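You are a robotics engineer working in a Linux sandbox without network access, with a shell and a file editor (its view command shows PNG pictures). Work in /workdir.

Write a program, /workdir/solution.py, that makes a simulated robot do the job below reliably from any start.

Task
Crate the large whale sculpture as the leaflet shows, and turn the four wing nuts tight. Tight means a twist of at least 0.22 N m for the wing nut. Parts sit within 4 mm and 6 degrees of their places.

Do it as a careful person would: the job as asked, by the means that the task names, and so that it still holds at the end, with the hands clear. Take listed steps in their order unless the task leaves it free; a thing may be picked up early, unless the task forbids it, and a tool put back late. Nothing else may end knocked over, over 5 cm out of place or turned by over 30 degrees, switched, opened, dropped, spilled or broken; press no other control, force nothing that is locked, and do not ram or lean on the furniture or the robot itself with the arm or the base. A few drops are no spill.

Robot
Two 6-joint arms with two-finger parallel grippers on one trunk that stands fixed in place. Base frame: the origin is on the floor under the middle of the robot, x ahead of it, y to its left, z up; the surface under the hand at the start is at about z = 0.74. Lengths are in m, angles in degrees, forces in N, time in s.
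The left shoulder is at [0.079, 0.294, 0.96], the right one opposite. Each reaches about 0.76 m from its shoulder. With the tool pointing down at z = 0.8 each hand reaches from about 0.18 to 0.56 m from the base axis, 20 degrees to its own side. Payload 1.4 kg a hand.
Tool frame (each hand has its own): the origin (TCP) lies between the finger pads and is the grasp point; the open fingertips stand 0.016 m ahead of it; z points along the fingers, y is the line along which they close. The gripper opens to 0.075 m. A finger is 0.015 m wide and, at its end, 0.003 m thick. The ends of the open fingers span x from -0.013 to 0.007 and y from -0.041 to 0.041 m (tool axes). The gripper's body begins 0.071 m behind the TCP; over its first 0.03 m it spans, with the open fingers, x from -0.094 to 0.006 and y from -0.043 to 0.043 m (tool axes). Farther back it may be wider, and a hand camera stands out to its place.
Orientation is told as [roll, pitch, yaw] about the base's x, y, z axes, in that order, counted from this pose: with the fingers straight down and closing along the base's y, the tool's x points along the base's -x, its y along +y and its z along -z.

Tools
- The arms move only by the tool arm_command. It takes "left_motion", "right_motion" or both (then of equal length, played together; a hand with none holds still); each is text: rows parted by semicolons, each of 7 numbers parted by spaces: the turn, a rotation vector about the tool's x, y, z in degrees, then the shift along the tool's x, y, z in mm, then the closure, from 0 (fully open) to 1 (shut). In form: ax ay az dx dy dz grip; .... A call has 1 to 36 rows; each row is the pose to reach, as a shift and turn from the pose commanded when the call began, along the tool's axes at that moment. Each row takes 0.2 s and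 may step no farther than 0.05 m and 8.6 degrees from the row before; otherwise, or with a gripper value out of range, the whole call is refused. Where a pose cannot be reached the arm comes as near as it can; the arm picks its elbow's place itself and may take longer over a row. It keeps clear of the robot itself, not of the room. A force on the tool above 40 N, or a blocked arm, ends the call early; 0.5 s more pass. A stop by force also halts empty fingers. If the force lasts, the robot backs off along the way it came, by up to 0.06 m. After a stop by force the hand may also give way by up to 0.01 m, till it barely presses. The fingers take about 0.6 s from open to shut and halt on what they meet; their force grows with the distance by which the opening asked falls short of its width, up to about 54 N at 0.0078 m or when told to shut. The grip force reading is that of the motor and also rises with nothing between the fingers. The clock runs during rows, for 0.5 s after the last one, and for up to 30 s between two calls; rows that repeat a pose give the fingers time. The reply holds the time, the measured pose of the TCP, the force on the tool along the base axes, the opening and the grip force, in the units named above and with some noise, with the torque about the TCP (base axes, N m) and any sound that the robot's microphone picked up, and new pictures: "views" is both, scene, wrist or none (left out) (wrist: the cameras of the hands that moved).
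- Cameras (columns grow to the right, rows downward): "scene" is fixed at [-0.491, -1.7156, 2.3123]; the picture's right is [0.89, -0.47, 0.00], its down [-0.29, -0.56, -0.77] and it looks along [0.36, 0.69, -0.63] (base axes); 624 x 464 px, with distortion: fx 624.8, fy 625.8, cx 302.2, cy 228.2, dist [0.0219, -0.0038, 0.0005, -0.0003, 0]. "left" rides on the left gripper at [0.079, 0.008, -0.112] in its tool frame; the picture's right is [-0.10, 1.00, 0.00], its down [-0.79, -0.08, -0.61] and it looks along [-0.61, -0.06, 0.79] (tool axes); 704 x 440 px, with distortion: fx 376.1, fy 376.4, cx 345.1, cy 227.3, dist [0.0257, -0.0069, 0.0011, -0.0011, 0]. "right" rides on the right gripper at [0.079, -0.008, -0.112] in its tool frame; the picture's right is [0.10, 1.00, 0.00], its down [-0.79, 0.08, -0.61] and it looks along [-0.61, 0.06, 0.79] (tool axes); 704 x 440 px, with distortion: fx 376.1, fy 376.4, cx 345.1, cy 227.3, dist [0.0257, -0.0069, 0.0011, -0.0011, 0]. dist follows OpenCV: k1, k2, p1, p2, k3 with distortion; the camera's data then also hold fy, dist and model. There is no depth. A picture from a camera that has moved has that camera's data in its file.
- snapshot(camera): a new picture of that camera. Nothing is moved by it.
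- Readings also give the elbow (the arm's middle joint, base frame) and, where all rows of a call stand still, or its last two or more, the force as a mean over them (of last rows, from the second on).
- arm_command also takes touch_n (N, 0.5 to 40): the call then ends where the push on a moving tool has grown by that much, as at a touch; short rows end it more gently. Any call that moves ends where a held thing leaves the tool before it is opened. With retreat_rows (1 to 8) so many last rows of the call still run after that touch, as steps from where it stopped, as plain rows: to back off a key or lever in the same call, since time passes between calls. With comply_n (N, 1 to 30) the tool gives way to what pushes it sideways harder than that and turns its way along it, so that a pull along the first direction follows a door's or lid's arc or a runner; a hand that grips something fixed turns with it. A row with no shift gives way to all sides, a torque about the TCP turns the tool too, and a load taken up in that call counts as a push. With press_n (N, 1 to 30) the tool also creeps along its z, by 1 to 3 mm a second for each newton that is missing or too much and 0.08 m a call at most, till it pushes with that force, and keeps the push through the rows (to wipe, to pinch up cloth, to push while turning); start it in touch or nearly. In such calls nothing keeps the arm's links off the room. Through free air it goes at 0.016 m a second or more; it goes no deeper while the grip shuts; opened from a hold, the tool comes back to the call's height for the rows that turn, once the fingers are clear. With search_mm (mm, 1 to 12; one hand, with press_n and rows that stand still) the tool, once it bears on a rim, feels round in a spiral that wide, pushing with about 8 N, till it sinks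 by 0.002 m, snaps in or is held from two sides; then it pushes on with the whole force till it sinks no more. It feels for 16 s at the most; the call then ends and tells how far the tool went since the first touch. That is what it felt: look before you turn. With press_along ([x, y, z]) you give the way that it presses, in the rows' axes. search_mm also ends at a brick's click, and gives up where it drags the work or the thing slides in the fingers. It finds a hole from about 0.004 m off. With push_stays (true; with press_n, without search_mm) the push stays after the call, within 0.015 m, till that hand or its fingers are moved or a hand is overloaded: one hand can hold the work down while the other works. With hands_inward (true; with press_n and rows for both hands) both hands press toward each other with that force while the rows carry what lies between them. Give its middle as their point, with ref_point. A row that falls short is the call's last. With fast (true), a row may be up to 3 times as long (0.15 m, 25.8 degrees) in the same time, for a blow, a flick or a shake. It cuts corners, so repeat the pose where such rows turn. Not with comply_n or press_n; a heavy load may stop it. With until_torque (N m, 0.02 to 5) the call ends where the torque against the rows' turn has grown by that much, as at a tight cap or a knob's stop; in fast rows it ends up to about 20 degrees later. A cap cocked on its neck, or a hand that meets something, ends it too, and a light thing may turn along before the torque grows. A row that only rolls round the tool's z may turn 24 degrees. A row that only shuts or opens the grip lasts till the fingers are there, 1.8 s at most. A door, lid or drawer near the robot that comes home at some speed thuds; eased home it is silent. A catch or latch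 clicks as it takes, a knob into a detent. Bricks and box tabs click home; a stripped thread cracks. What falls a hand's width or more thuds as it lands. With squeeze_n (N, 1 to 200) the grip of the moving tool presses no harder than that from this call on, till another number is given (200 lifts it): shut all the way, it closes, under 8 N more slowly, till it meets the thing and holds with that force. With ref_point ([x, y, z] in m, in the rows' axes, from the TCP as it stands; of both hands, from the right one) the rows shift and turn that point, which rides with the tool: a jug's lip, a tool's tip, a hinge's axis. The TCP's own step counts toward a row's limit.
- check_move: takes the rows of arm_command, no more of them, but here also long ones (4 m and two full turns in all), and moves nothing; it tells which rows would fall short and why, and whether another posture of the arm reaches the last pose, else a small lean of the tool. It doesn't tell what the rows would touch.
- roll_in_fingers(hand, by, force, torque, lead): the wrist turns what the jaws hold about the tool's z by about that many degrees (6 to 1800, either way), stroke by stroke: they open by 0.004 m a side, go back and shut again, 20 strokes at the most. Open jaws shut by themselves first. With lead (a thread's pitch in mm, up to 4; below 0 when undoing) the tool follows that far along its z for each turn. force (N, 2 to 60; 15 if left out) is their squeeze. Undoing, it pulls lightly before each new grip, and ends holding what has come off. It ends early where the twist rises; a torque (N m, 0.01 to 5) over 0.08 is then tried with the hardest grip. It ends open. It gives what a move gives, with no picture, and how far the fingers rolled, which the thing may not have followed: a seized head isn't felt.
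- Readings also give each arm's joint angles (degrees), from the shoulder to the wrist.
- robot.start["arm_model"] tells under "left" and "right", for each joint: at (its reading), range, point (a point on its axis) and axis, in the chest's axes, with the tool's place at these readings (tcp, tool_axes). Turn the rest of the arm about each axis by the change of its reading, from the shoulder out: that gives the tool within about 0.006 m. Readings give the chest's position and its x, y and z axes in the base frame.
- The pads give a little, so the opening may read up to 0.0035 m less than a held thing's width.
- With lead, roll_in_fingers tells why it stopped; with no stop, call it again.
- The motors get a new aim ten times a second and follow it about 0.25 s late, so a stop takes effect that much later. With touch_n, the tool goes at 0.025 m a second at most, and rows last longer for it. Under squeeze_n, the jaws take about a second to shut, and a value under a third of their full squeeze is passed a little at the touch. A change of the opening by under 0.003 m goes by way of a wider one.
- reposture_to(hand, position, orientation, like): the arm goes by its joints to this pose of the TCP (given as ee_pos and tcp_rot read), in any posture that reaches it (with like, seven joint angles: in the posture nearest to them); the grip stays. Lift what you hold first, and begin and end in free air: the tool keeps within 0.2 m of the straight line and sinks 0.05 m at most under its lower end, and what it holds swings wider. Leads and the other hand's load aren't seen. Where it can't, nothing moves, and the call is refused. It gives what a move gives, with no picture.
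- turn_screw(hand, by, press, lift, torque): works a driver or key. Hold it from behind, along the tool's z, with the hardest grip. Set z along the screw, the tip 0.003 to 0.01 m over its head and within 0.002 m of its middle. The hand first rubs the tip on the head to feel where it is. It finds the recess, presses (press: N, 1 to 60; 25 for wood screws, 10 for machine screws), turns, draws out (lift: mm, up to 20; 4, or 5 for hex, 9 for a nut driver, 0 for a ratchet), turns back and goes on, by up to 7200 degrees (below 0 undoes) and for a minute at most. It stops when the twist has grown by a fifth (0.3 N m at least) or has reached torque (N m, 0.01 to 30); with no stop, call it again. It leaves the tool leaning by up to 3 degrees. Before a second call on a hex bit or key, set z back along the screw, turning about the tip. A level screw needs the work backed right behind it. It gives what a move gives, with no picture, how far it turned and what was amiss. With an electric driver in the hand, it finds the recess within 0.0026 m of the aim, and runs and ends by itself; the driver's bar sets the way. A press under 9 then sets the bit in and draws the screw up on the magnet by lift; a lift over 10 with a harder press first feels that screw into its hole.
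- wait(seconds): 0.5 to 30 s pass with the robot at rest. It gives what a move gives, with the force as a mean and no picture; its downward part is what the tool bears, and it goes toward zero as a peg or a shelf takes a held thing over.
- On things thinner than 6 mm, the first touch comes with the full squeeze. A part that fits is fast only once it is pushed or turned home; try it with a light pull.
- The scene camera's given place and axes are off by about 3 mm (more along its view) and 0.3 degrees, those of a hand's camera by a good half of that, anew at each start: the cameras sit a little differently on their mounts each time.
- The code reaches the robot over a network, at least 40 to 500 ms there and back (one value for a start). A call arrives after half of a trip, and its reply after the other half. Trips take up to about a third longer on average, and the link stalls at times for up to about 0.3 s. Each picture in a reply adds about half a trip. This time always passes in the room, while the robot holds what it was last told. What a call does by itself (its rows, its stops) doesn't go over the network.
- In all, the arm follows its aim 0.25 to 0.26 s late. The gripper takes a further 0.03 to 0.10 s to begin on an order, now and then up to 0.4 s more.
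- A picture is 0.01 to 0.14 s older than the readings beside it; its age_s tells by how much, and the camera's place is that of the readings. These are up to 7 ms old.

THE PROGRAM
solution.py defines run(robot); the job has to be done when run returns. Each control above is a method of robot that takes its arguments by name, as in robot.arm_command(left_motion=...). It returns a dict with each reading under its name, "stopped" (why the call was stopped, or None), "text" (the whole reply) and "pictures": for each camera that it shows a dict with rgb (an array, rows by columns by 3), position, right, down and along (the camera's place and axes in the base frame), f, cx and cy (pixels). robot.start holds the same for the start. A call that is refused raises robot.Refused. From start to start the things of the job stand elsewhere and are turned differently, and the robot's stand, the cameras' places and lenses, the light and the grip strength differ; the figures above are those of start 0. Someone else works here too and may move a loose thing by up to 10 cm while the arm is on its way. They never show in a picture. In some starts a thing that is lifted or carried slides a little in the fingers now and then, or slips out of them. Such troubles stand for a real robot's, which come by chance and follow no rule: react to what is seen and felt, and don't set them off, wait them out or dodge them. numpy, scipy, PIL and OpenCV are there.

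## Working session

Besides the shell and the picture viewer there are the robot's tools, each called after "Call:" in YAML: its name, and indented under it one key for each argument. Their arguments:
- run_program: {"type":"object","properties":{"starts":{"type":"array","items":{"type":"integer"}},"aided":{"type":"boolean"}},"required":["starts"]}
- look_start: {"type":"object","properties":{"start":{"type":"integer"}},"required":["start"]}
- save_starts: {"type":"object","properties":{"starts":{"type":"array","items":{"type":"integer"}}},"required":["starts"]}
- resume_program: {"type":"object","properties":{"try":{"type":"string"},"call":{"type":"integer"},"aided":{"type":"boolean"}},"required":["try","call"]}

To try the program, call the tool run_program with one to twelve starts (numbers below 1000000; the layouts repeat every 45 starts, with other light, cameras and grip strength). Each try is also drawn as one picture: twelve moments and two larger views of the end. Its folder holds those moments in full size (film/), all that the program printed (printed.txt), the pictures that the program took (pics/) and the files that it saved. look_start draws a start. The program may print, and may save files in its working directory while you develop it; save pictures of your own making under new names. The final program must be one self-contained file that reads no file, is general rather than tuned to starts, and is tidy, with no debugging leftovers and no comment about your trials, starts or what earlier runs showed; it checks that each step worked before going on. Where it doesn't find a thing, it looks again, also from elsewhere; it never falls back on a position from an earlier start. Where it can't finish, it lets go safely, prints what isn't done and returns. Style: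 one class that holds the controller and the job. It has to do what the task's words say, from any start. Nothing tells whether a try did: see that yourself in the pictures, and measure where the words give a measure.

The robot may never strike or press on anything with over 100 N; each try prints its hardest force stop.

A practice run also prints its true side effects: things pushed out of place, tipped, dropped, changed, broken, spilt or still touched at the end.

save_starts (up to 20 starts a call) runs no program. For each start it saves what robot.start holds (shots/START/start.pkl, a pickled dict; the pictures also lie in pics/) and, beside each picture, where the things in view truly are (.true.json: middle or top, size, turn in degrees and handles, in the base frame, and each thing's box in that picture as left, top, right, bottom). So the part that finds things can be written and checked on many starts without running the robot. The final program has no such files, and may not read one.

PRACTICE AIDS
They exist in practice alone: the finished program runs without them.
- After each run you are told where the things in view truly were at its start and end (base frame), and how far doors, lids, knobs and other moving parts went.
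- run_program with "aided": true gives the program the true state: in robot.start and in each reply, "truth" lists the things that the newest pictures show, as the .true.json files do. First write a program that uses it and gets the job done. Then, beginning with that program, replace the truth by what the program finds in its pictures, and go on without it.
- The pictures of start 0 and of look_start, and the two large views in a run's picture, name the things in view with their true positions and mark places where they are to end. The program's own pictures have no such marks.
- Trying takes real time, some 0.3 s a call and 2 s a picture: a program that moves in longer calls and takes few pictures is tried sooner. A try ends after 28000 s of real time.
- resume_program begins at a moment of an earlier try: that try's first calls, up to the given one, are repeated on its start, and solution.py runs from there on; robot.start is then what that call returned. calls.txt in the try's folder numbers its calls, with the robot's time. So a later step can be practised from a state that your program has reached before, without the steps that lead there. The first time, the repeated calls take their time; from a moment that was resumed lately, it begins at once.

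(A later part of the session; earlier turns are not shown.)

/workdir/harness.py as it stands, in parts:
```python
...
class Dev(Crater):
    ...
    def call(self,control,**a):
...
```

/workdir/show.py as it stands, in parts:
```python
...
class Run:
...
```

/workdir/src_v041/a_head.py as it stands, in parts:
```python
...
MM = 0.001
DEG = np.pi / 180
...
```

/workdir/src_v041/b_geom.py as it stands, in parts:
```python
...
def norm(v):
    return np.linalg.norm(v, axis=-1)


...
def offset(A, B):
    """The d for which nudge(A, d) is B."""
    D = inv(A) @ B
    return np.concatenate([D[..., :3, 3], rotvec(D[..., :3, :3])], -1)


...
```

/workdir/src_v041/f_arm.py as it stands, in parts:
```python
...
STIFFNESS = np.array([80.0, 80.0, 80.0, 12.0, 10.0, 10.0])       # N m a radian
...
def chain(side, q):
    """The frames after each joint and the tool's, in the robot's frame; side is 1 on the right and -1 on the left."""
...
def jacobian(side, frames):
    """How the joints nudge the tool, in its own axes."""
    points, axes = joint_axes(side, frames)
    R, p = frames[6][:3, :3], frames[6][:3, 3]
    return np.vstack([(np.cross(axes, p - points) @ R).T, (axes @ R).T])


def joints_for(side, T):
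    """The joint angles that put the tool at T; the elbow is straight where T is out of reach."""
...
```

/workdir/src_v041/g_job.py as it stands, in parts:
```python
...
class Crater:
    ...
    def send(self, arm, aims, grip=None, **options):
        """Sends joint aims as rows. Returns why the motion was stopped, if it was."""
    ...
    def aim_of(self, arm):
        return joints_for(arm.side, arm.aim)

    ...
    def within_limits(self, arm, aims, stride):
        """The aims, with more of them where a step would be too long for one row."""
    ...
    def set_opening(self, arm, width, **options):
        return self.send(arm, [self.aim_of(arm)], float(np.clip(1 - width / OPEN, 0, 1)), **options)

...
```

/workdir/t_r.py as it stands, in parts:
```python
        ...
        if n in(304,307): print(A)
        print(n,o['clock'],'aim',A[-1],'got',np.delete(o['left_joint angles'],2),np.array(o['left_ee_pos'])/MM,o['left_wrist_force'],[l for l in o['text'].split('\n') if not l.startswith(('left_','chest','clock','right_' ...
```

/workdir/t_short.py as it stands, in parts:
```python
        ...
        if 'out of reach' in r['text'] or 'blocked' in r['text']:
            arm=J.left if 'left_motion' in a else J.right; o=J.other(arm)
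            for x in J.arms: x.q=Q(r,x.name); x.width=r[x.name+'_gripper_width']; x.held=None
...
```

View /workdir/tmp/a.png

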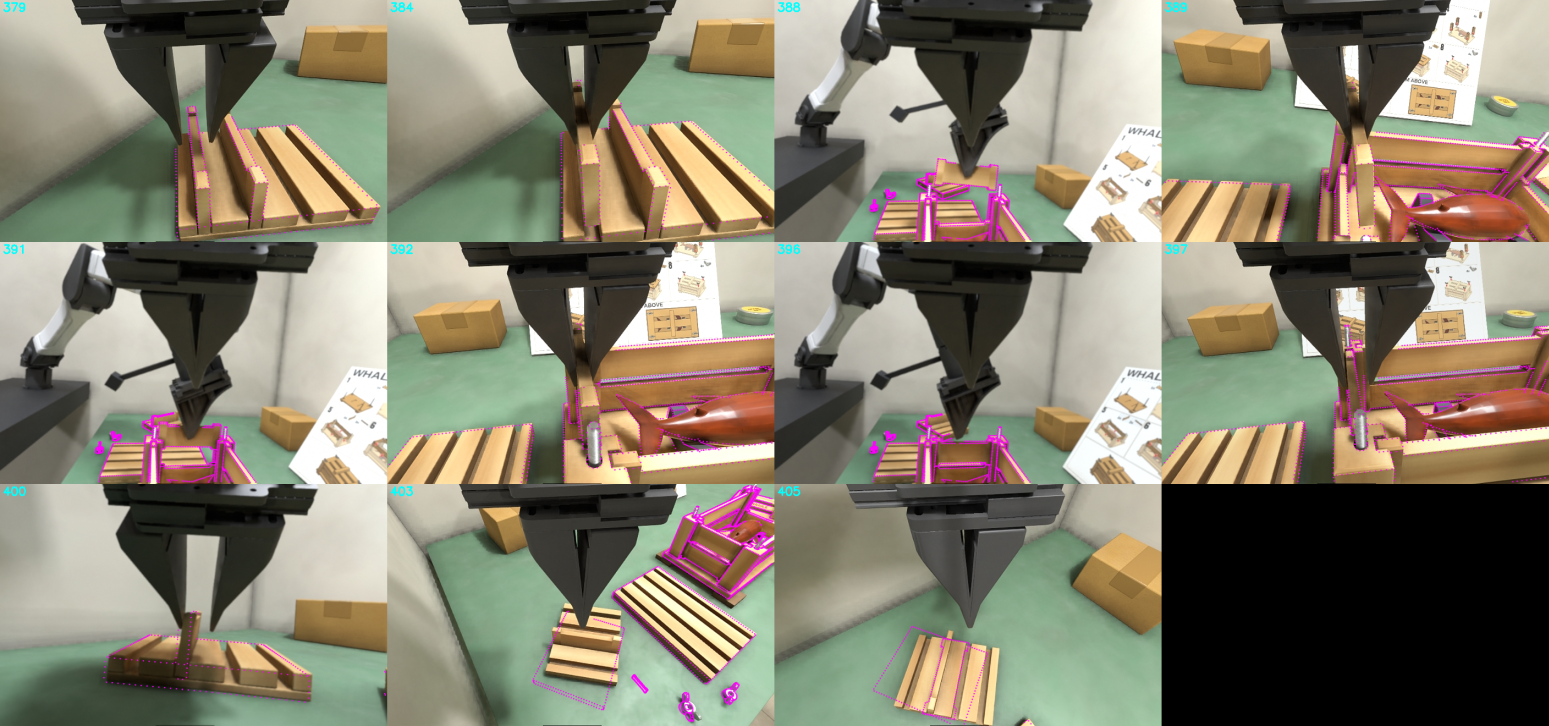

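```bash
cd /workdir && awk -F'[][ ]' '$2>=286 && $2<=360' runs/041_start127/trace.txt | grep -v "track [a-z]* \(base\|post\)" | cut -c1-170 | head -70; python show.py 041_start127 296-360 5 0.45
```

```text
[286 645] grip w 7.2
[288 647]   track left short slat ok share 0.94 seen 47 sur 1 [ 0.65 -0.07  0.15 -0.21 -0.53  0.23]
[293 662]   track right short slat ok share 0.97 seen 92 sur 3 [-1.96  0.36  1.9   0.04  1.12 -0.02]
[293 662]   track left short slat ok share 0.80 seen 44 sur 3 [ 0.03  0.34  0.39  0.46 -0.18  0.03]
[294 669] felt [-1.9 -2.5  1. ] [-1.9 -3.   1. ] F [-2.  2.  6.] w 7.2
[296 671]   track right short slat ok share 0.90 seen 115 sur 1 [-0.19  0.21  0.06  0.13 -0.32  0.06]
[296 671]   track left short slat ok share 0.89 seen 40 sur 2 [-0.01  0.06 -0.49  0.04 -0.17 -0.05]
[296 671] dip (1, 1) [-2.4 -3.1  0.2] [-2.4 -3.2  1. ] F [-2.  2.  6.] w 7.2
[300 679]   track right short slat ok share 0.94 seen 115 sur 1 [ 0.25 -0.02 -0.48  0.01  0.15 -0.01]
[300 679]   track left short slat ok share 0.77 seen 47 sur 2 [-0.02 -0.17 -0.1  -0.25 -0.23 -0.06]
[301 683] SHORT ['left hand out of reach, approached as far as the arm can: row 18 (row 18: the arm would meet the other arm; short by 0.006 m and 1.0 degrees)']
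[301 683] TROUBLE RuntimeError('the left arm was stopped with the short slat') dip
[302 684]   track left short slat ok share 0.82 seen 44 sur 1 [ 0.46  0.    0.68 -0.1  -0.75  0.14]
[306 692]   track left short slat ok share 0.92 seen 47 sur 0 [ 0.69 -0.01 -0.09  0.03 -0.24  0.03]
[307 695] down [ 2.  -5.6  1.2] [-0.7 -0.3 -0.2] F [-1.  0.  1.] w 7.2
[310 699]   track left short slat ok share 0.90 seen 106 sur 2 [ 0.18 -1.34 -0.17  0.34  0.01 -0.43]
[310 699] MOVE short slat (-41.9 445.4 -20.5|0.4 -0.1 30.4) l24/24:0.8 pinch [ 0.  0. 30.] to (0.0 118.0 0.0|0.0 0.0 0.0)
[312 703]   track left short slat ok share 0.97 seen 73 sur 0 [-0.62 -0.05 -0.19  0.01 -0.   -0.28]
[312 703]   track left long slat ok share 0.95 seen 21 sur 0 [-0.3  -0.43  0.2  -0.07 -0.01 -0.06]
[312 703]   track left long slat ok share 1.00 seen 52 sur 0 [ 0.24 -0.15  0.16 -0.02 -0.01  0.04]
[312 703]   track left short slat ok share 0.96 seen 142 sur 1 [ 0.55  0.17 -0.24 -0.06 -0.02 -0.02]
[312 703]   track left short slat ok share 0.97 seen 80 sur 0 [ 0.04  0.2   0.04 -0.02 -0.02 -0.07]
[312 703]   track left short slat ok share 0.99 seen 79 sur 0 [ 0.06  0.    0.02 -0.01 -0.03 -0.09]
[314 707]   track left short slat ok share 0.99 seen 79 sur 1 [ 0.43  0.02  0.17 -0.21  0.09  0.02]
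[315 708] settle 5.19 in 1
[318 713] settle 11.87 in 2
[319 714] TROUBLE RuntimeError('the hand met something on its way to the short slat') carry
[325 728] detect short slat 0.1s
[325 728] detect short slat 0.5s
[325 728] detect short slat 1.3s 
[325 728] detect short slat 0.0s
[325 728] detect short slat 0.0s
[325 728] detect short slat 1.5s
[325 728] MOVE short slat (-76.5 504.4 -20.0|0.4 -0.1 30.3) l24/24:0.8 pinch [ 0.  0. 30.] to (0.0 118.0 0.0|0.0 0.0 0.0)
[327 736]   track left short slat ok share 1.00 seen 72 sur 0 [ 0.63  0.65  0.13  0.02 -0.03 -0.  ]
[327 736]   track left short slat ok share 0.93 seen 155 sur 1 [-0.19  0.54 -0.79  0.07  0.04 -0.01]
[327 736]   track left short slat ok share 0.62 seen 120 sur 5 [-3.69  5.23 -0.19 -0.1   0.01 -0.4 ]
[327 736]   track left short slat ok share 0.95 seen 83 sur 1 [ 0.08 -0.23  0.24  0.02 -0.05 -0.02]
[329 740]   track left short slat ok share 0.95 seen 80 sur 1 [ 0.5  -0.22  0.28 -0.23  0.04  0.01]
[330 741] settle 4.57 in 1
[333 745] settle 7.72 in 2
[334 747] TROUBLE RuntimeError('the hand met something on its way to the short slat') carry
[339 756] detect short slat 0.1s
[339 756] detect short slat 1.4s 
[339 756] detect short slat 0.0s
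[339 756] detect short slat 1.6s 
[339 756] MOVE short slat (-59.0 475.1 -20.2|0.4 -0.1 30.3) l24/24:2.1 pinch [ 0.  0. 30.] to (0.0 118.0 0.0|0.0 0.0 0.0)
[341 764]   track left short slat ok share 0.98 seen 71 sur 0 [ 0.63  0.13  0.15 -0.01 -0.01 -0.13]
[341 764]   track left long slat ok share 1.00 seen 43 sur 0 [-0.19 -0.06 -0.05 -0.02  0.06  0.02]
[341 764]   track left short slat ok share 0.96 seen 147 sur 0 [-0.02  0.02 -0.22 -0.05  0.01  0.01]
[341 764]   track left short slat ok share 0.86 seen 80 sur 22 [-3.82 -1.98 -0.99 -0.06  0.21  0.06]
[341 764]   track left short slat ok share 0.74 seen 65 sur 1 [-0.51  0.03  0.47 -0.02  1.54 -0.12]
[343 768]   track left short slat ok share 0.98 seen 80 sur 1 [ 0.03 -0.59  0.01 -0.19  0.02  0.1 ]
[344 769] settle 5.59 in 1
[347 773] settle 6.63 in 2
[348 774] TROUBLE RuntimeError('the hand met something on its way to the short slat') carry
[353 784] detect short slat 0.1s
[353 784] detect short slat 1.3s 
[353 784] detect short slat 0.0s
[353 784] detect short slat 1.5s 
[353 784] MOVE short slat (-51.2 446.0 -10.9|-1.3 0.2 29.9) l6/6:2.7 pinch [-28.   0.  30.] to (0.0 118.0 0.0|0.0 0.0 0.0)
[355 791]   track left short slat ok share 0.84 seen 93 sur 10 [ 6.   -1.06  0.72 -0.19 -0.02  0.18]
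[355 791]   track left long slat ok share 0.84 seen 63 sur 4 [-2.18 -0.01 -0.56 -0.    0.34 -0.02]
[355 791]   track left long slat ok share 1.00 seen 72 sur 0 [-0.27 -0.04 -0.03 -0.    0.07  0.05]
[355 791]   track left short slat ok share 0.96 seen 91 sur 0 [-0.07  0.09 -0.09 -0.06  0.    0.02]
[355 791]   track left short slat NO share 0.47 seen 139 sur 12 [0. 0. 0. 0. 0. 0.]
[355 791]   track left short slat ok share 0.77 seen 91 sur 2 [ 0.75 -0.09 -0.07  0.02 -0.95  0.06]
[357 795]   track left short slat NO share 0.57 seen 79 sur 0 [0. 0. 0. 0. 0. 0.]
[357 795] TROUBLE RuntimeError('the short slat is not where it was') carry
```

View /workdir/tmp/a.png

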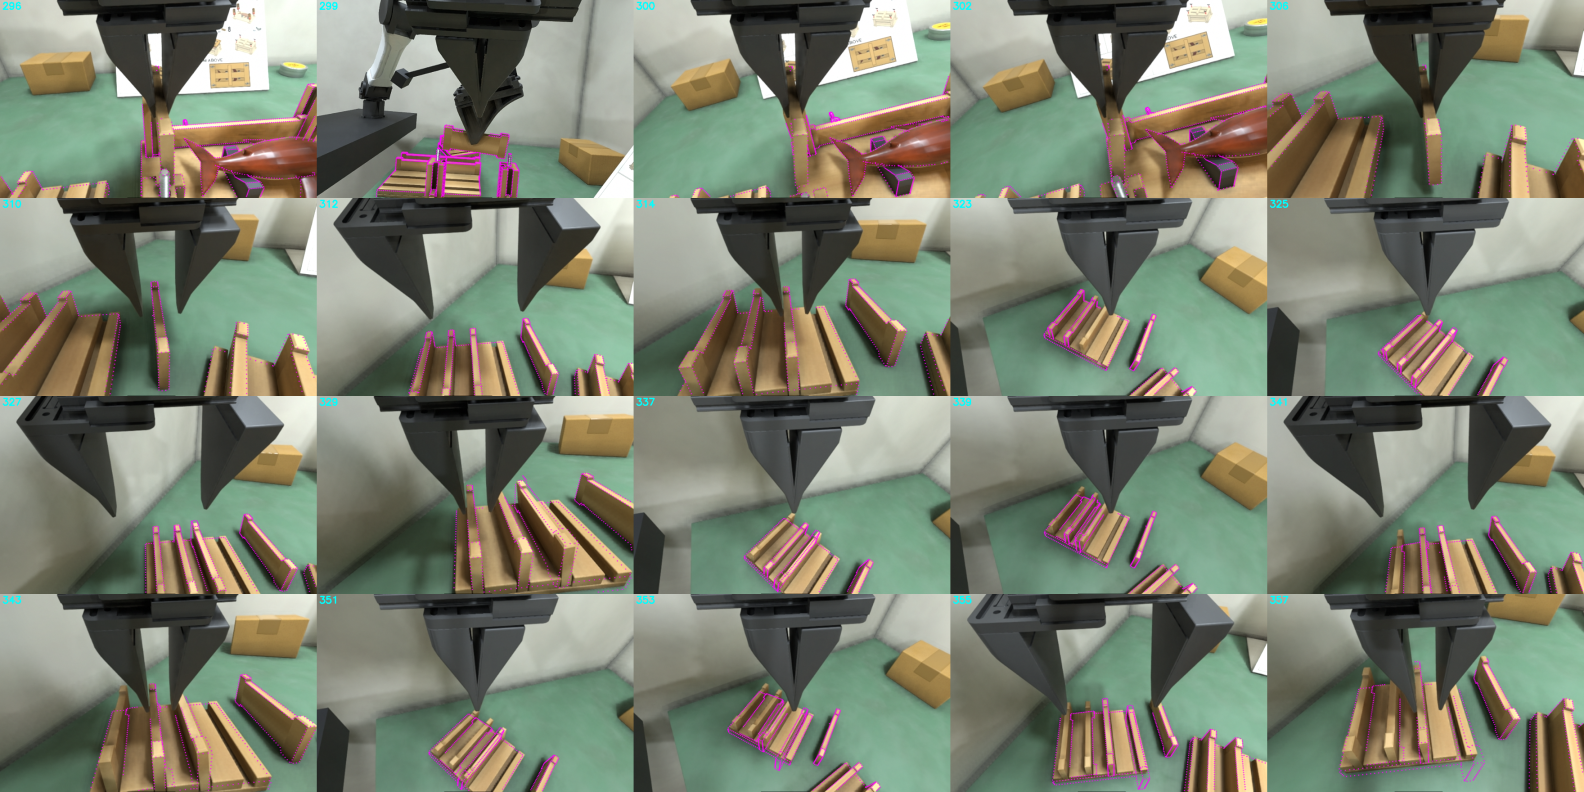

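```bash
cd /workdir && cat t_sync.py | head -30; grep -l reposture -r --include=*.py . | head; grep -l reposture runs/*/calls.txt | head -3; cat > q.py <<'E'
from show import *
import sim
R=Run('041_start127',sim.KIT)
for e in R.log:
    n,c,a,r,tools,aims=e
    if n==301: print(r['text'][:900]); print(a['left_motion'].replace(';','\n'))
for i,e in enumerate(R.log[:-1]):
    n,c,a,r,tools,aims=e
    if 270<=n<=345 and 'left_motion' in a and 'views' not in a:
        aim=R.log[i+1][5][0]; q=np.radians(np.delete(r['left_joint angles'],2)); T=chain(-1,q)[6]
        print(n,len(a['left_motion'].split(';')),((aim[:3,3]-T[:3,3])/MM).round(1),((joints_for(-1,aim)-q)/DEG).round(1))
E
python q.py
```

```text
from show import *
X=[];Y=[];N=[]
for name in sys.argv[1:]:
    R=Run(name)
    for i,(e,nx) in enumerate(zip(R.log,R.log[1:])):
        n,c,args,r,tools,aims=e
        for k,(side,s) in enumerate((('left',-1),('right',1))):
            if side+'_motion' not in args: continue
            q=np.radians(np.delete(r[side+'_joint angles'],2)); fr=chain(s,q)
            w=np.array([r.get(side+'_mean force',r[side+'_wrist_force']),r[side+'_torque']])
            tau=-(w@fr[6][:3,:3]).ravel()@jacobian(s,fr)
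            X.append(tau); Y.append(joints_for(s,nx[5][k])-q); N.append((name,n,side,args[side+'_motion'].split()[-1],r[side+'_gripper_width']))
X=np.array(X);Y=np.array(Y)
good=np.array([not(n[0]=='029_start8' and n[1]>=596) for n in N])
for j in range(6):
    A=np.c_[X[good,j],np.ones(good.sum())]; c=np.linalg.lstsq(A,Y[good,j],rcond=None)[0]; res=Y[good,j]-A@c
    print(j,'K %.1f off %.2f res sd %.2f p99 %.2f max %.2f lead sd %.2f'%(1/c[0],c[1]/DEG,res.std()/DEG,np.percentile(abs(res),99)/DEG,abs(res).max()/DEG,Y[good,j].std()/DEG))
res=(Y-X/STIFFNESS)/DEG
for n,r,g in zip(N,res,good):
    if (abs(r).max()>0.9 and g) or (n[0]=='029_start8' and 594<n[1]<615): print(n,r)
clock: 683.4
left_ee_pos: [0.4061, 0.0047, 0.8888]
left_tcp_rot: [14.0, -18.6, -8.3]
left_wrist_force: [2.6, -2.1, 0.3]
left_torque: [0.02, 0.06, 0.05]
left_gripper_width: 0.0072
left_grip_force: 58.2
left_joint angles: [45.2, 46.0, 0.0, 60.9, 66.8, 112.3, 38.1]
left_elbow: [0.2079, 0.1519, 1.1433]
left hand out of reach, approached as far as the arm can: row 18 (row 18: the arm would meet the other arm; short by 0.006 m and 1.0 degrees)
right_ee_pos: [0.4074, -0.1459, 0.9736]
right_tcp_rot: [1.1, -48.2, 85.1]
right_wrist_force: [-0.5, 0.4, 0.4]
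right_torque: [-0.05, 0.01, -0.04]
right_gripper_width: 0.0
right_grip_force: 44.4
right_joint angles: [9.9, 12.8, 0.0, 97.5, 55.3, 43.5, -69.6]
right_elbow: [0.1363, -0.2859, 1.2173]
left joints allow a turn about the tool's z of: [0.0, -80.0]
chest position: [0.0002, -0.0001, 0.96]
chest axes: [[1.0, 0.0, 0.0], [0.0, 1.0, 0.0], [0.0, 0.0, 1.0]]
-0.493 0.233 0.045 2.477 -0.896 6.945 1.000
-0.493 0.233 0.045 3.054 -1.363 8.802 1.000
-0.493 0.233 0.045 3.632 -1.830 10.659 1.000
-0.167 0.956 0.170 6.131 -3.391 13.069 1.000
-0.182 1.402 0.295 7.829 -3.948 15.683 1.000
-0.182 1.402 0.295 7.829 -3.948 15.683 1.000
1.370 1.055 1.443 7.535 -11.072 14.650 1.000
2.894 0.715 1.961 6.851 -18.074 13.732 1.000
2.894 0.715 1.961 6.851 -18.074 13.732 1.000
2.008 1.088 2.084 8.096 -14.217 15.597 1.000
1.125 1.462 2.213 9.345 -10.354 17.399 1.000
0.973 -0.014 1.174 -1.439 -6.822 15.846 1.000
0.826 -1.464 0.502 -9.396 -5.587 15.754 1.000
0.826 -1.464 0.502 -9.396 -5.587 15.754 1.000
1.222 -3.335 -0.204 -8.327 -6.680 8.546 1.000
1.087 -3.881 -0.183 -4.723 -7.308 10.096 1.000
0.950 -4.425 -0.152 -1.093 -7.907 11.716 1.000
1.707 -4.793 -1.297 -0.489 -13.577 10.837 1.000
2.468 -5.145 -2.440 0.093 -19.275 9.884 1.000
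2.468 -5.145 -2.440 0.093 -19.275 9.884 1.000
3.945 -4.494 -2.451 1.780 -14.313 13.010 1.000
5.201 -4.170 -2.714 4.414 -10.935 15.444 1.000
6.434 -3.833 -2.984 7.220 -7.506 18.044 1.000
7.897 -3.896 -3.606 8.019 -4.969 20.516 1.000
9.376 -3.965 -4.251 8.821 -2.547 23.095 1.000
10.874 -4.038 -4.919 9.616 -0.254 25.772 1.000
10.874 -4.038 -4.919 9.616 -0.254 25.772 1.000
280 15 [-1.8  0.3 -4.2] [-0.1  0.4  0.5 -0.4 -0.3 -0.4]
282 6 [-2.4  1.  -3.3] [-0.2  0.4  0.4 -0.3 -0.3 -0.4]
284 5 [2.3 0.5 0.4] [-0.3  0.1 -0.3 -0.2 -0.4 -0.4]
285 1 [-1.9  0.3  2.1] [-0.2 -0.7  0.4  0.3 -0.4 -0.3]
286 1 [-0.7  0.5  2.4] [-0.1 -0.7  0.4 -0.  -0.1 -0.3]
287 2 [ 2.9 -0.1  4.3] [-0.  -0.7 -0.2  0.1 -0.   0.1]
290 13 [-1.5 -2.2 -1.8] [ 0.3  0.3 -0.1 -0.  -0.2  0.1]
294 27 [ -1.3   3.4 -19.9] [ 0.2  2.5  0.4 -0.6  1.2  0.3]
297 2 [ 1.8 -3.7  9. ] [ 0.3 -0.5 -1.1  0.5  0.3  0.3]
298 12 [ 0.5 -0.2 -2.4] [ 0.1  0.8 -0.9  0.5  0.4  0.1]
301 27 [-0.4 -0.3 -0.2] [ 0.1  0.   0.  -0.  -0.  -0. ]
303 4 [-1.9  2.9  3.4] [-0.2  0.3 -1.4  2.  -0.2 -0. ]
304 14 [-9.   6.4 -5.5] [-0.6  0.8  0.   1.6  0.3 -0.9]
307 9 [-12.    9.3  -6.4] [-0.8  0.7  0.5  1.5  0.7 -0.9]
308 1 [-10.3   9.1  -3.4] [-0.8  0.2  0.5  1.5  0.7 -0.9]
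309 5 [-8.6  6.   3.1] [-0.2 -0.6 -0.1  2.8  1.1 -0.1]
311 8 [-7.8  6.2  3.8] [-0.6  0.1 -1.3  3.5  0.9 -1.2]
313 6 [-9.5  7.4  1. ] [-0.8 -0.2 -0.5  3.   0.9 -1.5]
315 2 [-4.7  7.5  6.9] [-0.8 -1.  -1.1  3.3  0.9 -1.1]
316 5 [ -8.1   9.1 -15.7] [-1.3  2.9  0.6 -1.5  0.7 -1.2]
317 5 [-13.7   9.2 -24.8] [-1.6  4.2  1.9 -3.6  0.5 -0.7]
318 4 [-22.4   7.1 -28.6] [-1.5  4.6  2.3 -2.4  0.1 -0.3]
319 4 [-9.3  3.7  4.9] [-0.5 -1.2 -0.4  3.6  0.3 -0.7]
321 10 [-2.1  4.7  7.8] [-0.4  0.  -2.1  3.4  0.8 -0.8]
322 9 [0.1 0.9 6.8] [ 0.2  1.3 -2.9  3.2  0.7  0.5]
324 4 [-2.   3.8  4.5] [-0.   1.6 -2.7  3.3  1.4  0.2]
326 11 [-4.   6.3  5.4] [-0.3  0.2 -1.6  2.6  1.8 -0.9]
328 8 [-9.   7.5  3.1] [-0.9 -0.6 -0.7  2.9  1.5 -1.5]
330 2 [-7.9  6.2  7. ] [-0.9 -1.5 -0.7  3.4  1.  -1.4]
331 5 [-3.6  7.8  4.7] [-0.9 -0.5 -1.2  2.8  0.8 -1.7]
332 2 [-10.4   6.5   3.5] [-1.  -0.9 -0.5  3.4  1.1 -1.7]
333 2 [-7.8  7.4  7.8] [-0.9 -1.8 -0.5  3.4  1.3 -1.5]
334 4 [-10.    4.7   6.4] [-0.4 -1.4 -0.9  4.3  1.6 -0.8]
335 8 [-2.1  4.8  9.8] [-0.1 -0.3 -2.3  3.6  1.4 -0.9]
336 11 [-1.3  0.8  4.7] [ 0.6  1.3 -2.5  3.   1.4  0.6]
338 4 [-0.2  3.2  3.1] [ 0.1  1.7 -2.5  2.9  1.3  0.5]
340 9 [-4.9  6.2  3.8] [-0.4  0.3 -1.3  2.6  1.5 -0.8]
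342 6 [-8.8  6.1  2.1] [-0.6 -0.3 -0.6  3.   1.2 -1.3]
344 2 [-8.   6.7  5.7] [-0.6 -1.1 -0.8  3.6  1.3 -1.4]
345 5 [-4.2  8.1  3.1] [-1.  -0.2 -1.1  2.6  0.8 -1.7]
```

```bash
cd /workdir && cat > t_sync2.py <<'E'
from show import *
import sim
X=[];Y=[];N=[]
for name in sys.argv[1:]:
    R=Run(name,sim.KIT); bad={'left':False,'right':False}
    for i,(e,nx) in enumerate(zip(R.log,R.log[1:])):
        n,c,args,r,tools,aims=e
        for k,(side,s) in enumerate((('left',-1),('right',1))):
            if side+'_motion' not in args: continue
            if 'out of reach' in r['text']: bad[side]=True
            if r['stopped'] and 'measured one' in r['stopped']: bad[side]=False
            q=np.radians(np.delete(r[side+'_joint angles'],2)); fr=chain(s,q)
            w=np.array([r.get(side+'_mean force',r[side+'_wrist_force']),r[side+'_torque']])
            tau=-(w@fr[6][:3,:3]).ravel()@jacobian(s,fr)
            X.append(tau); Y.append(joints_for(s,nx[5][k])-q); N.append((name,n,side,bad[side],'views' in args,float(args[side+'_motion'].split()[-1]),r[side+'_gripper_width']))
X=np.array(X);Y=np.array(Y)
good=np.array([not n[3] for n in N]); still=np.array([n[4] for n in N])
res=(Y-X/STIFFNESS)/DEG
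for tag,m in (('all',good),('still',good&still)):
  print(tag,m.sum())
  for j in range(6):
    A=np.c_[X[m,j],np.ones(m.sum())]; c=np.linalg.lstsq(A,Y[m,j],rcond=None)[0]; r=res[m,j]
    print(j,'K %.1f off %.2f | res mean %.2f sd %.2f p99 %.2f max %.2f lead sd %.2f'%(1/c[0],c[1]/DEG,r.mean(),r.std(),np.percentile(abs(r),99),abs(r).max(),Y[m,j].std()/DEG))
for name in sys.argv[1:]:
    for side in('left','right'):
        for b in (False,True):
            m=np.array([n[0]==name and n[2]==side and n[3]==b and n[4] for n in N])
            if m.any(): print(name,side,b,m.sum(),res[m].mean(0),res[m].std(0),'last',res[m][-10:].mean(0))
E
python t_sync2.py 041_start127 041_start129 041_start160 041_start165 040_start124 040_start120
```

```text
all 4804
0 K 221.2 off -0.01 | res mean -0.01 sd 0.30 p99 0.87 max 1.73 lead sd 0.26
1 K 194.8 off 0.13 | res mean 0.12 sd 0.94 p99 2.94 max 4.28 lead sd 0.92
2 K 105.6 off 0.09 | res mean 0.10 sd 0.96 p99 4.68 max 6.11 lead sd 1.03
3 K -382.0 off -0.09 | res mean 0.43 sd 2.88 p99 7.97 max 11.26 lead sd 0.92
4 K 136.6 off 0.03 | res mean 0.02 sd 0.90 p99 2.71 max 5.05 lead sd 0.52
5 K 21.4 off 0.01 | res mean 0.01 sd 0.61 p99 1.74 max 4.26 lead sd 0.59
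still 1577
0 K 214.2 off -0.00 | res mean -0.00 sd 0.25 p99 0.64 max 1.05 lead sd 0.23
1 K 220.7 off 0.09 | res mean 0.08 sd 0.92 p99 3.37 max 4.28 lead sd 0.90
2 K 54.2 off 0.15 | res mean 0.14 sd 0.95 p99 5.08 max 5.80 lead sd 1.11
3 K -121.0 off -0.18 | res mean 0.14 sd 2.40 p99 7.49 max 9.37 lead sd 0.74
4 K 217.1 off 0.02 | res mean 0.03 sd 0.70 p99 2.01 max 2.58 lead sd 0.44
5 K 41.6 off -0.02 | res mean -0.02 sd 0.49 p99 1.27 max 3.51 lead sd 0.37
041_start127 left False 56 [ 0.09  0.31  0.05  0.46  0.21 -0.02] [0.2  0.65 0.37 1.51 0.51 0.29] last [ 0.12  0.38  0.12  0.73  0.27 -0.05]
041_start127 left True 55 [-0.1   0.17 -0.64  1.82  0.58 -0.11] [0.36 0.91 1.04 1.76 0.79 0.48] last [-0.02 -0.45  0.37 -0.2   0.05  0.  ]
041_start127 right False 90 [-0.03  0.17 -0.02  0.3  -0.06 -0.07] [0.2  0.67 0.37 1.6  0.5  0.36] last [-0.12  0.3  -0.19  1.01 -0.23  0.16]
041_start129 left False 123 [-0.11 -0.05 -0.31  0.47  0.07 -0.05] [0.23 0.73 0.36 1.94 0.62 0.43] last [-0.39 -0.17 -0.04  0.37 -0.38  0.17]
041_start129 right False 120 [-0.03  0.13  0.    0.51 -0.11 -0.04] [0.19 0.71 0.44 2.03 0.53 0.46] last [-0.09 -0.38 -0.3  -0.72 -0.01 -0.13]
041_start160 left False 113 [ 0.02  0.18  0.02  0.38  0.04 -0.01] [0.2  0.66 0.49 1.83 0.53 0.36] last [-0.09 -0.2   0.54 -0.25 -0.05 -0.03]
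041_start160 right False 243 [-0.12 -0.59  0.98 -1.84  0.18 -0.05] [0.3  1.36 1.78 3.11 0.72 0.71] last [-0.38 -1.22  3.24 -3.86  0.5   1.44]
041_start165 left False 120 [ 0.06  0.24  0.02  0.94  0.19 -0.1 ] [0.23 0.86 0.55 2.41 0.9  0.5 ] last [ 0.02 -0.35  0.1  -0.04  0.13  0.11]
041_start165 right False 121 [ 0.05  0.14  0.01  0.3  -0.05  0.03] [0.21 0.7  0.49 1.85 0.69 0.4 ] last [-0.09 -0.   -0.2  -0.85 -0.06  0.13]
040_start124 left False 183 [ 0.01  0.17  0.27  0.77 -0.    0.04] [0.2  0.65 0.68 2.08 0.75 0.48] last [-0.13  0.09  0.51  0.73  0.14 -0.21]
040_start124 right False 169 [ 0.07  0.11 -0.05 -0.1   0.02  0.03] [0.22 0.74 0.58 1.98 0.73 0.43] last [ 0.18  0.5  -0.46  0.08 -0.25  0.23]
040_start124 right True 17 [ 0.    1.25 -0.73  1.14 -0.01  0.01] [0.32 1.24 0.49 3.93 0.83 0.72] last [-0.18  0.83 -0.5  -0.48  0.35 -0.35]
040_start120 left False 118 [ 0.04  0.4   0.06  0.93  0.06 -0.11] [0.25 0.69 0.5  2.05 0.71 0.45] last [-0.15  0.75  0.26  2.66  0.65 -0.67]
040_start120 right False 121 [ 0.07  0.51 -0.32  0.63 -0.29  0.05] [0.27 1.04 0.83 2.45 0.72 0.44] last [-0.08  1.1  -1.65 -0.7  -0.1  -0.42]
040_start120 right True 32 [-0.35 -0.36 -0.18  0.3   0.31 -0.33] [0.16 0.87 0.46 2.09 0.5  0.47] last [-0.32 -0.78 -0.12 -1.17  0.14 -0.37]
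```

```bash
cd /workdir && cat > t_sync3.py <<'E'
from show import *
import sim
for name in sys.argv[1:]:
    R=Run(name,sim.KIT); out={'left':[], 'right':[]}
    for i,(e,nx) in enumerate(zip(R.log,R.log[1:])):
        n,c,args,r,tools,aims=e
        for k,(side,s) in enumerate((('left',-1),('right',1))):
            if side+'_motion' not in args: continue
            if r['stopped'] or 'out of reach' in r['text']: out[side].append('[%d:%s]'%(n,(r['stopped'] or 'SHORT').split('):')[-1][:28].strip()+('=' if 'measured one' in (r['stopped'] or '') else '')))
            if len(args[side+'_motion'].split(';'))<7 or 'fast' in args or r[side+'_ee_pos'][2]<0.9: continue
            q=np.radians(np.delete(r[side+'_joint angles'],2)); d=offset(chain(s,q)[6],nx[5][k])
            if norm(d[:3])>9*MM or norm(d[3:])>2.2*DEG: out[side].append('%d:%.0f/%.1f'%(n,norm(d[:3])/MM,norm(d[3:])/DEG))
    for side in out: print(name,side,' '.join(out[side])[:700])
E
python t_sync3.py 041_start160 041_start129 041_start130 041_start131 041_start132 041_start133 041_start165 041_start126
```

```text
041_start160 left 36:9/1.0
041_start160 right 179:102/17.2 224:13/2.4 251:17/3.4 [812:the held thing left the too=] [930:the held thing left the too=] [942:the held thing left the too=] [962:the held thing left the too=] [979:the held thing left the too=] [1054:the held thing left the too=] [1063:the held thing left the too=] [1094:the held thing left the too=] [1111:the held thing left the too=] [1127:the held thing left the too=]
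041_start129 left 252:9/1.6
041_start129 right [617:the held thing left the too=]
041_start130 left 
041_start130 right 180:12/2.2 206:13/2.9 [627:the held thing left the too=] [809:SHORT]
041_start131 left 
041_start131 right 131:13/2.5
041_start132 left 299:10/0.9 397:9/0.8 405:10/1.4
041_start132 right 142:25/3.3 193:11/2.3
041_start133 left 161:10/1.1 192:11/2.1 211:10/1.0
041_start133 right [536:SHORT] [542:SHORT] [568:SHORT]
041_start165 left 345:12/1.9 [762:the held thing left the too=]
041_start165 right 114:20/3.0 139:17/2.3 163:15/3.1 421:17/3.4 779:9/0.8
041_start126 left 
041_start126 right 67:11/1.1 187:17/1.8
```

```bash
cd /workdir && cat > q.py <<'E'
from show import *
import sim
for run,n0 in (('041_start160',179),('041_start132',142),('041_start165',114),('041_start126',187),('041_start130',180)):
    R=Run(run,sim.KIT)
    for e,nx in zip(R.log,R.log[1:]):
        n,c,a,r,tools,aims=e
        if n0-1<=n<=n0+3 and 'right_motion' in a:
            q=np.radians(np.delete(r['right_joint angles'],2)); d=offset(chain(1,q)[6],nx[5][1])
            extra=[l for l in r['text'].split('\n') if not l.startswith(('left_','right_','chest','clock'))]
            print(run,n,len(a['right_motion'].split(';')),'t %.1f'%r['clock'],(q/DEG).round(0),((joints_for(1,nx[5][1])-q)/DEG).round(1),r['right_wrist_force'],extra)
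E
python q.py | cut -c1-330
```

```text
041_start160 178 1 t 394.3 [ 3. 47. 49. 63. 92.  2.] [-0.1  0.5 -0.7  1.2  0.  -0.2] [1.6, -0.8, 0.8] ["right joints allow a turn about the tool's z of: [120.0, -120.0]"]
041_start160 179 27 t 400.7 [ 2. 45. 66. 32. 92.  2.] [-0.   5.9  3.2  8.2 -0.7  0.3] [-1.7, -0.3, 14.3] ["right joints allow a turn about the tool's z of: [120.0, -120.0]"]
041_start160 180 1 t 402.1 [ 2. 50. 69. 39. 92.  2.] [ 0.1  1.   0.2  0.6 -0.4  0.2] [0.5, 0.3, 0.1] ["right joints allow a turn about the tool's z of: [120.0, -120.0]"]
041_start160 181 5 t 403.8 [ 2. 45. 70. 42. 92.  2.] [ 0.1 -1.3  0.7  0.2 -0.1  0.2] [4.0, 0.4, -0.2] ["right joints allow a turn about the tool's z of: [120.0, -120.0]"]
041_start132 141 1 t 327.2 [ 32.  45.  58.  51.  52. -50.] [ 0.3  0.8 -0.5 -0.2  0.4  0.2] [-1.2, -0.9, 0.4] ["right joints allow a turn about the tool's z of: [170.0, -60.0]"]
041_start132 142 9 t 329.9 [ 32.  45.  59.  49.  53. -49.] [ 0.3  1.6  1.4  0.2  1.2 -0.1] [0.4, -0.2, 5.4] ["right joints allow a turn about the tool's z of: [170.0, -60.0]"]
041_start132 143 9 t 332.3 [ 32.  45.  60.  49.  53. -50.] [0.2 0.3 0.2 0.6 0.7 0. ] [2.0, 0.1, 1.1] ["right joints allow a turn about the tool's z of: [170.0, -60.0]"]
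041_start132 145 1 t 334.2 [ 32.  45.  60.  49.  53. -50.] [0.2 0.3 0.2 0.6 0.6 0. ] [1.2, 0.8, 1.1] ["right joints allow a turn about the tool's z of: [170.0, -60.0]"]
041_start165 113 1 t 255.6 [ 23.  56.  48.  25.  30. -34.] [-0.2 -0.9 -0.1 -0.8 -0.5  0.1] [1.4, 1.0, 1.2] ["right joints allow a turn about the tool's z of: [40.0, -80.0]"]
041_start165 114 9 t 258.1 [ 23.  57.  49.  23.  30. -34.] [-0.2  1.   1.1  0.5  0.9  0.2] [0.3, 0.2, 1.2] ["right joints allow a turn about the tool's z of: [60.0, -80.0]"]
041_start165 116 1 t 259.7 [ 23.  57.  49.  23.  30. -34.] [-0.2  0.9  1.1  0.5  0.9  0.2] [0.8, 0.5, 1.4] ["right joints allow a turn about the tool's z of: [60.0, -80.0]"]
041_start165 117 26 t 265.7 [ 23.  64.  61.   4.  30. -35.] [-0.2  0.6 -0.  -0.3 -0.2 -0. ] [0.6, -0.5, -0.8] ["right joints allow a turn about the tool's z of: [150.0, -80.0]"]
041_start126 186 1 t 413.6 [-12.  24.  93.  73.  69.  80.] [-0.6 -0.3 -0.2 -0.1 -0.8 -0.6] [1.5, 0.4, -0.5] ["right joints allow a turn about the tool's z of: [30.0, -210.0]"]
041_start126 187 9 t 416.6 [-13.  24.  94.  72.  69.  80.] [-0.5  1.7  0.7 -1.2  1.6 -0.7] [1.2, -1.5, 6.5] ["right joints allow a turn about the tool's z of: [30.0, -210.0]"]
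041_start126 188 9 t 419.0 [-13.  25.  95.  71.  70.  80.] [-0.6  1.2 -0.6  0.4  0.9 -0.6] [-0.2, 0.7, 1.6] ["right joints allow a turn about the tool's z of: [30.0, -210.0]"]
041_start126 190 1 t 420.9 [-13.  25.  95.  71.  70.  80.] [-0.6  1.2 -0.6  0.4  0.9 -0.6] [0.4, 0.3, 0.5] ["right joints allow a turn about the tool's z of: [30.0, -210.0]"]
041_start130 179 1 t 460.9 [ 29.  17.  99.  39.  56. -56.] [-0.2  0.4  0.4 -0.3 -0.6  0.5] [-1.0, -0.7, 0.4] ["right joints allow a turn about the tool's z of: [180.0, -60.0]"]
041_start130 180 9 t 464.3 [ 28.  18. 101.  37.  56. -56.] [-0.2  0.6  0.8  0.7  0.3  0.2] [0.9, 0.6, 1.7] ["right joints allow a turn about the tool's z of: [180.0, -60.0]"]
041_start130 182 1 t 466.8 [ 28.  18. 101.  37.  56. -56.] [-0.2  0.6  0.8  0.8  0.3  0.2] [1.3, 0.6, 1.2] ["right joints allow a turn about the tool's z of: [180.0, -60.0]"]
041_start130 183 26 t 473.6 [ 29.  28. 114.  13.  56. -55.] [-0.   0.7  0.3 -0.3  0.  -0.1] [-0.6, -0.5, 1.0] ["right joints allow a turn about the tool's z of: [180.0, -60.0]"]
```

```bash
cd /workdir && cat > solution.py <<'E'
import sys
sys.path.insert(0,'/workdir')
from harness import *
def run(robot):
    J=Dev(robot); arm=J.right
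    def lead(tag):
        L=[]
        q0=np.radians([10,25,85,50,90,10])
        for d in (1,-1,1,-1):
            J.send(arm,J.within_limits(arm,[q0+d*2*DEG,q0],1)); L.append(J.aim_of(arm)-arm.q)
        print(tag,(np.mean(L,0)/DEG).round(2))
    def retake():
        r=J.log[-1][3]; t=J.clock; q=arm.q
        arm.aim=chain(arm.side,arm.q)[6]
        r=J.call('reposture_to',hand='right',position=list(r['right_ee_pos']),orientation=list(r['right_tcp_rot']),like=list(r['right_joint angles']))
        print('retake %.1fs'%(J.clock-t),((arm.q-q)/DEG).round(2),r['stopped'],r['right_gripper_width'],[l for l in r['text'].split('\n') if not l.startswith(('left_','right_','chest','clock'))])
    J.set_opening(arm,0.02)
    lead('start')
    retake(); lead('after retake')
    J.call('arm_command',right_motion='2 1 2 10 -8 6 %.3f'%arm.grip); lead('desynced')
    retake(); lead('after retake')
    q=np.radians([10,40,40,30,90,10]); J.send(arm,J.within_limits(arm,[q],1))
    r=J.call('arm_command',right_motion=';'.join('0 0 0 0 0 %d %.3f'%(k*20,arm.grip) for k in range(1,7))); print([l for l in r['text'].split('\n') if 'reach' in l],r['right_joint angles'])
    try: retake()
    except robot.Refused as e: print('refused',e)
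    lead('after short+retake')
E
```

```text
(no output)
```

Call:
run_program:
  starts: [126]
  aided: true

```text
start 126: the program crashed; ended at 24 s after 24 calls; force stops 0; side effects: none; picture: runs/042_start126/film.png
truly, at the start (base frame, m): foam cradle middle [0.652, 0.018, 0.758], turned 28.0 degrees; foam cradle middle [0.664, -0.131, 0.758], turned -17.0 degrees; large whale sculpture middle [0.65, 0.189, 0.761], turned 127.0 degrees; corner post middle [0.593, -0.339, 0.787], turned 107.0 degrees; corner post middle [0.304, -0.4, 0.787], turned 0.0 degrees; corner post middle [0.655, -0.348, 0.787], turned -41.0 degrees; corner post middle [0.578, -0.074, 0.787], turned 146.0 degrees; long slat middle [0.411, 0.135, 0.768], turned 0.0 degrees; long slat middle [0.412, 0.101, 0.768], turned 0.0 degrees; long slat middle [0.412, 0.067, 0.768], turned 0.0 degrees; long slat middle [0.412, 0.033, 0.768], turned 0.0 degrees; short slat middle [0.421, 0.322, 0.768], turned 35.0 degrees; short slat middle [0.44, 0.294, 0.768], turned 35.0 degrees; short slat middle [0.46, 0.266, 0.768], turned 35.0 degrees; short slat middle [0.479, 0.238, 0.768], turned 35.0 degrees; crate lid middle [0.487, -0.5, 0.756], turned -167.0 degrees
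truly, at the end (base frame, m): foam cradle middle [0.652, 0.018, 0.758], turned 28.0 degrees; foam cradle middle [0.664, -0.131, 0.758], turned -17.0 degrees; large whale sculpture middle [0.65, 0.189, 0.761], turned 127.0 degrees; corner post middle [0.593, -0.339, 0.787], turned 107.0 degrees; corner post middle [0.304, -0.4, 0.787], turned 0.0 degrees; corner post middle [0.655, -0.348, 0.787], turned -41.0 degrees; corner post middle [0.578, -0.074, 0.787], turned 146.0 degrees; long slat middle [0.411, 0.135, 0.768], turned 0.0 degrees; long slat middle [0.412, 0.101, 0.768], turned 0.0 degrees; long slat middle [0.412, 0.067, 0.768], turned 0.0 degrees; long slat middle [0.412, 0.033, 0.768], turned 0.0 degrees; short slat middle [0.421, 0.322, 0.768], turned 35.0 degrees; short slat middle [0.44, 0.294, 0.768], turned 35.0 degrees; short slat middle [0.46, 0.266, 0.768], turned 35.0 degrees; short slat middle [0.479, 0.238, 0.768], turned 35.0 degrees; crate lid middle [0.487, -0.5, 0.756], turned -167.0 degrees
start [ 0.12 -0.15  0.15 -0.19  0.11  0.1 ]
retake 0.8s [-0.07  0.    0.08 -0.05 -0.08  0.01] None 0.0195 []
after retake [-0.07 -0.39  0.59 -0.34  0.01 -0.  ]
desynced [ 0.28  0.37 -2.66  0.72 -1.74 -1.81]
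retake 0.8s [-0.19  0.15 -0.01  0.12 -0.13 -0.09] None 0.0195 []
after retake [-0.12 -0.1   0.33 -0.21 -0.05 -0.15]
['right hand out of reach, approached as far as the arm can: row 2 (row 2: the arm is stretched; short by 0.017 m and 0.0 degrees)'] [9.9, 53.9, 0.0, 17.8, 40.2, 89.9, 10.3]
retake 0.8s [ 0.03  1.42 -0.42  1.46  0.01 -0.01] None 0.0195 []
Traceback (most recent call last):
  File "solution.py", line 26, in run
    lead('after short+retake')
    ~~~~^^^^^^^^^^^^^^^^^^^^^^
  File "solution.py", line 10, in lead
    J.send(arm,J.within_limits(arm,[q0+d*2*DEG,q0],1)); L.append(J.aim_of(arm)-arm.q)
    ~~~~~~^^^^^^^^^^^^^^^^^^^^^^^^^^^^^^^^^^^^^^^^^^^^
  File "all.py", line 1284, in send
    reply = self.call("arm_command", **{arm.name + "_motion": text}, **options)
  File "/workdir/harness.py", line 53, in call
    r=Crater.call(self,control,**a); self.n+=1; self.clock=r['clock']
  File "all.py", line 915, in call
    reply = getattr(self.robot, control)(**arguments)
Refused: row 5 steps farther than a row can; nothing moved
```

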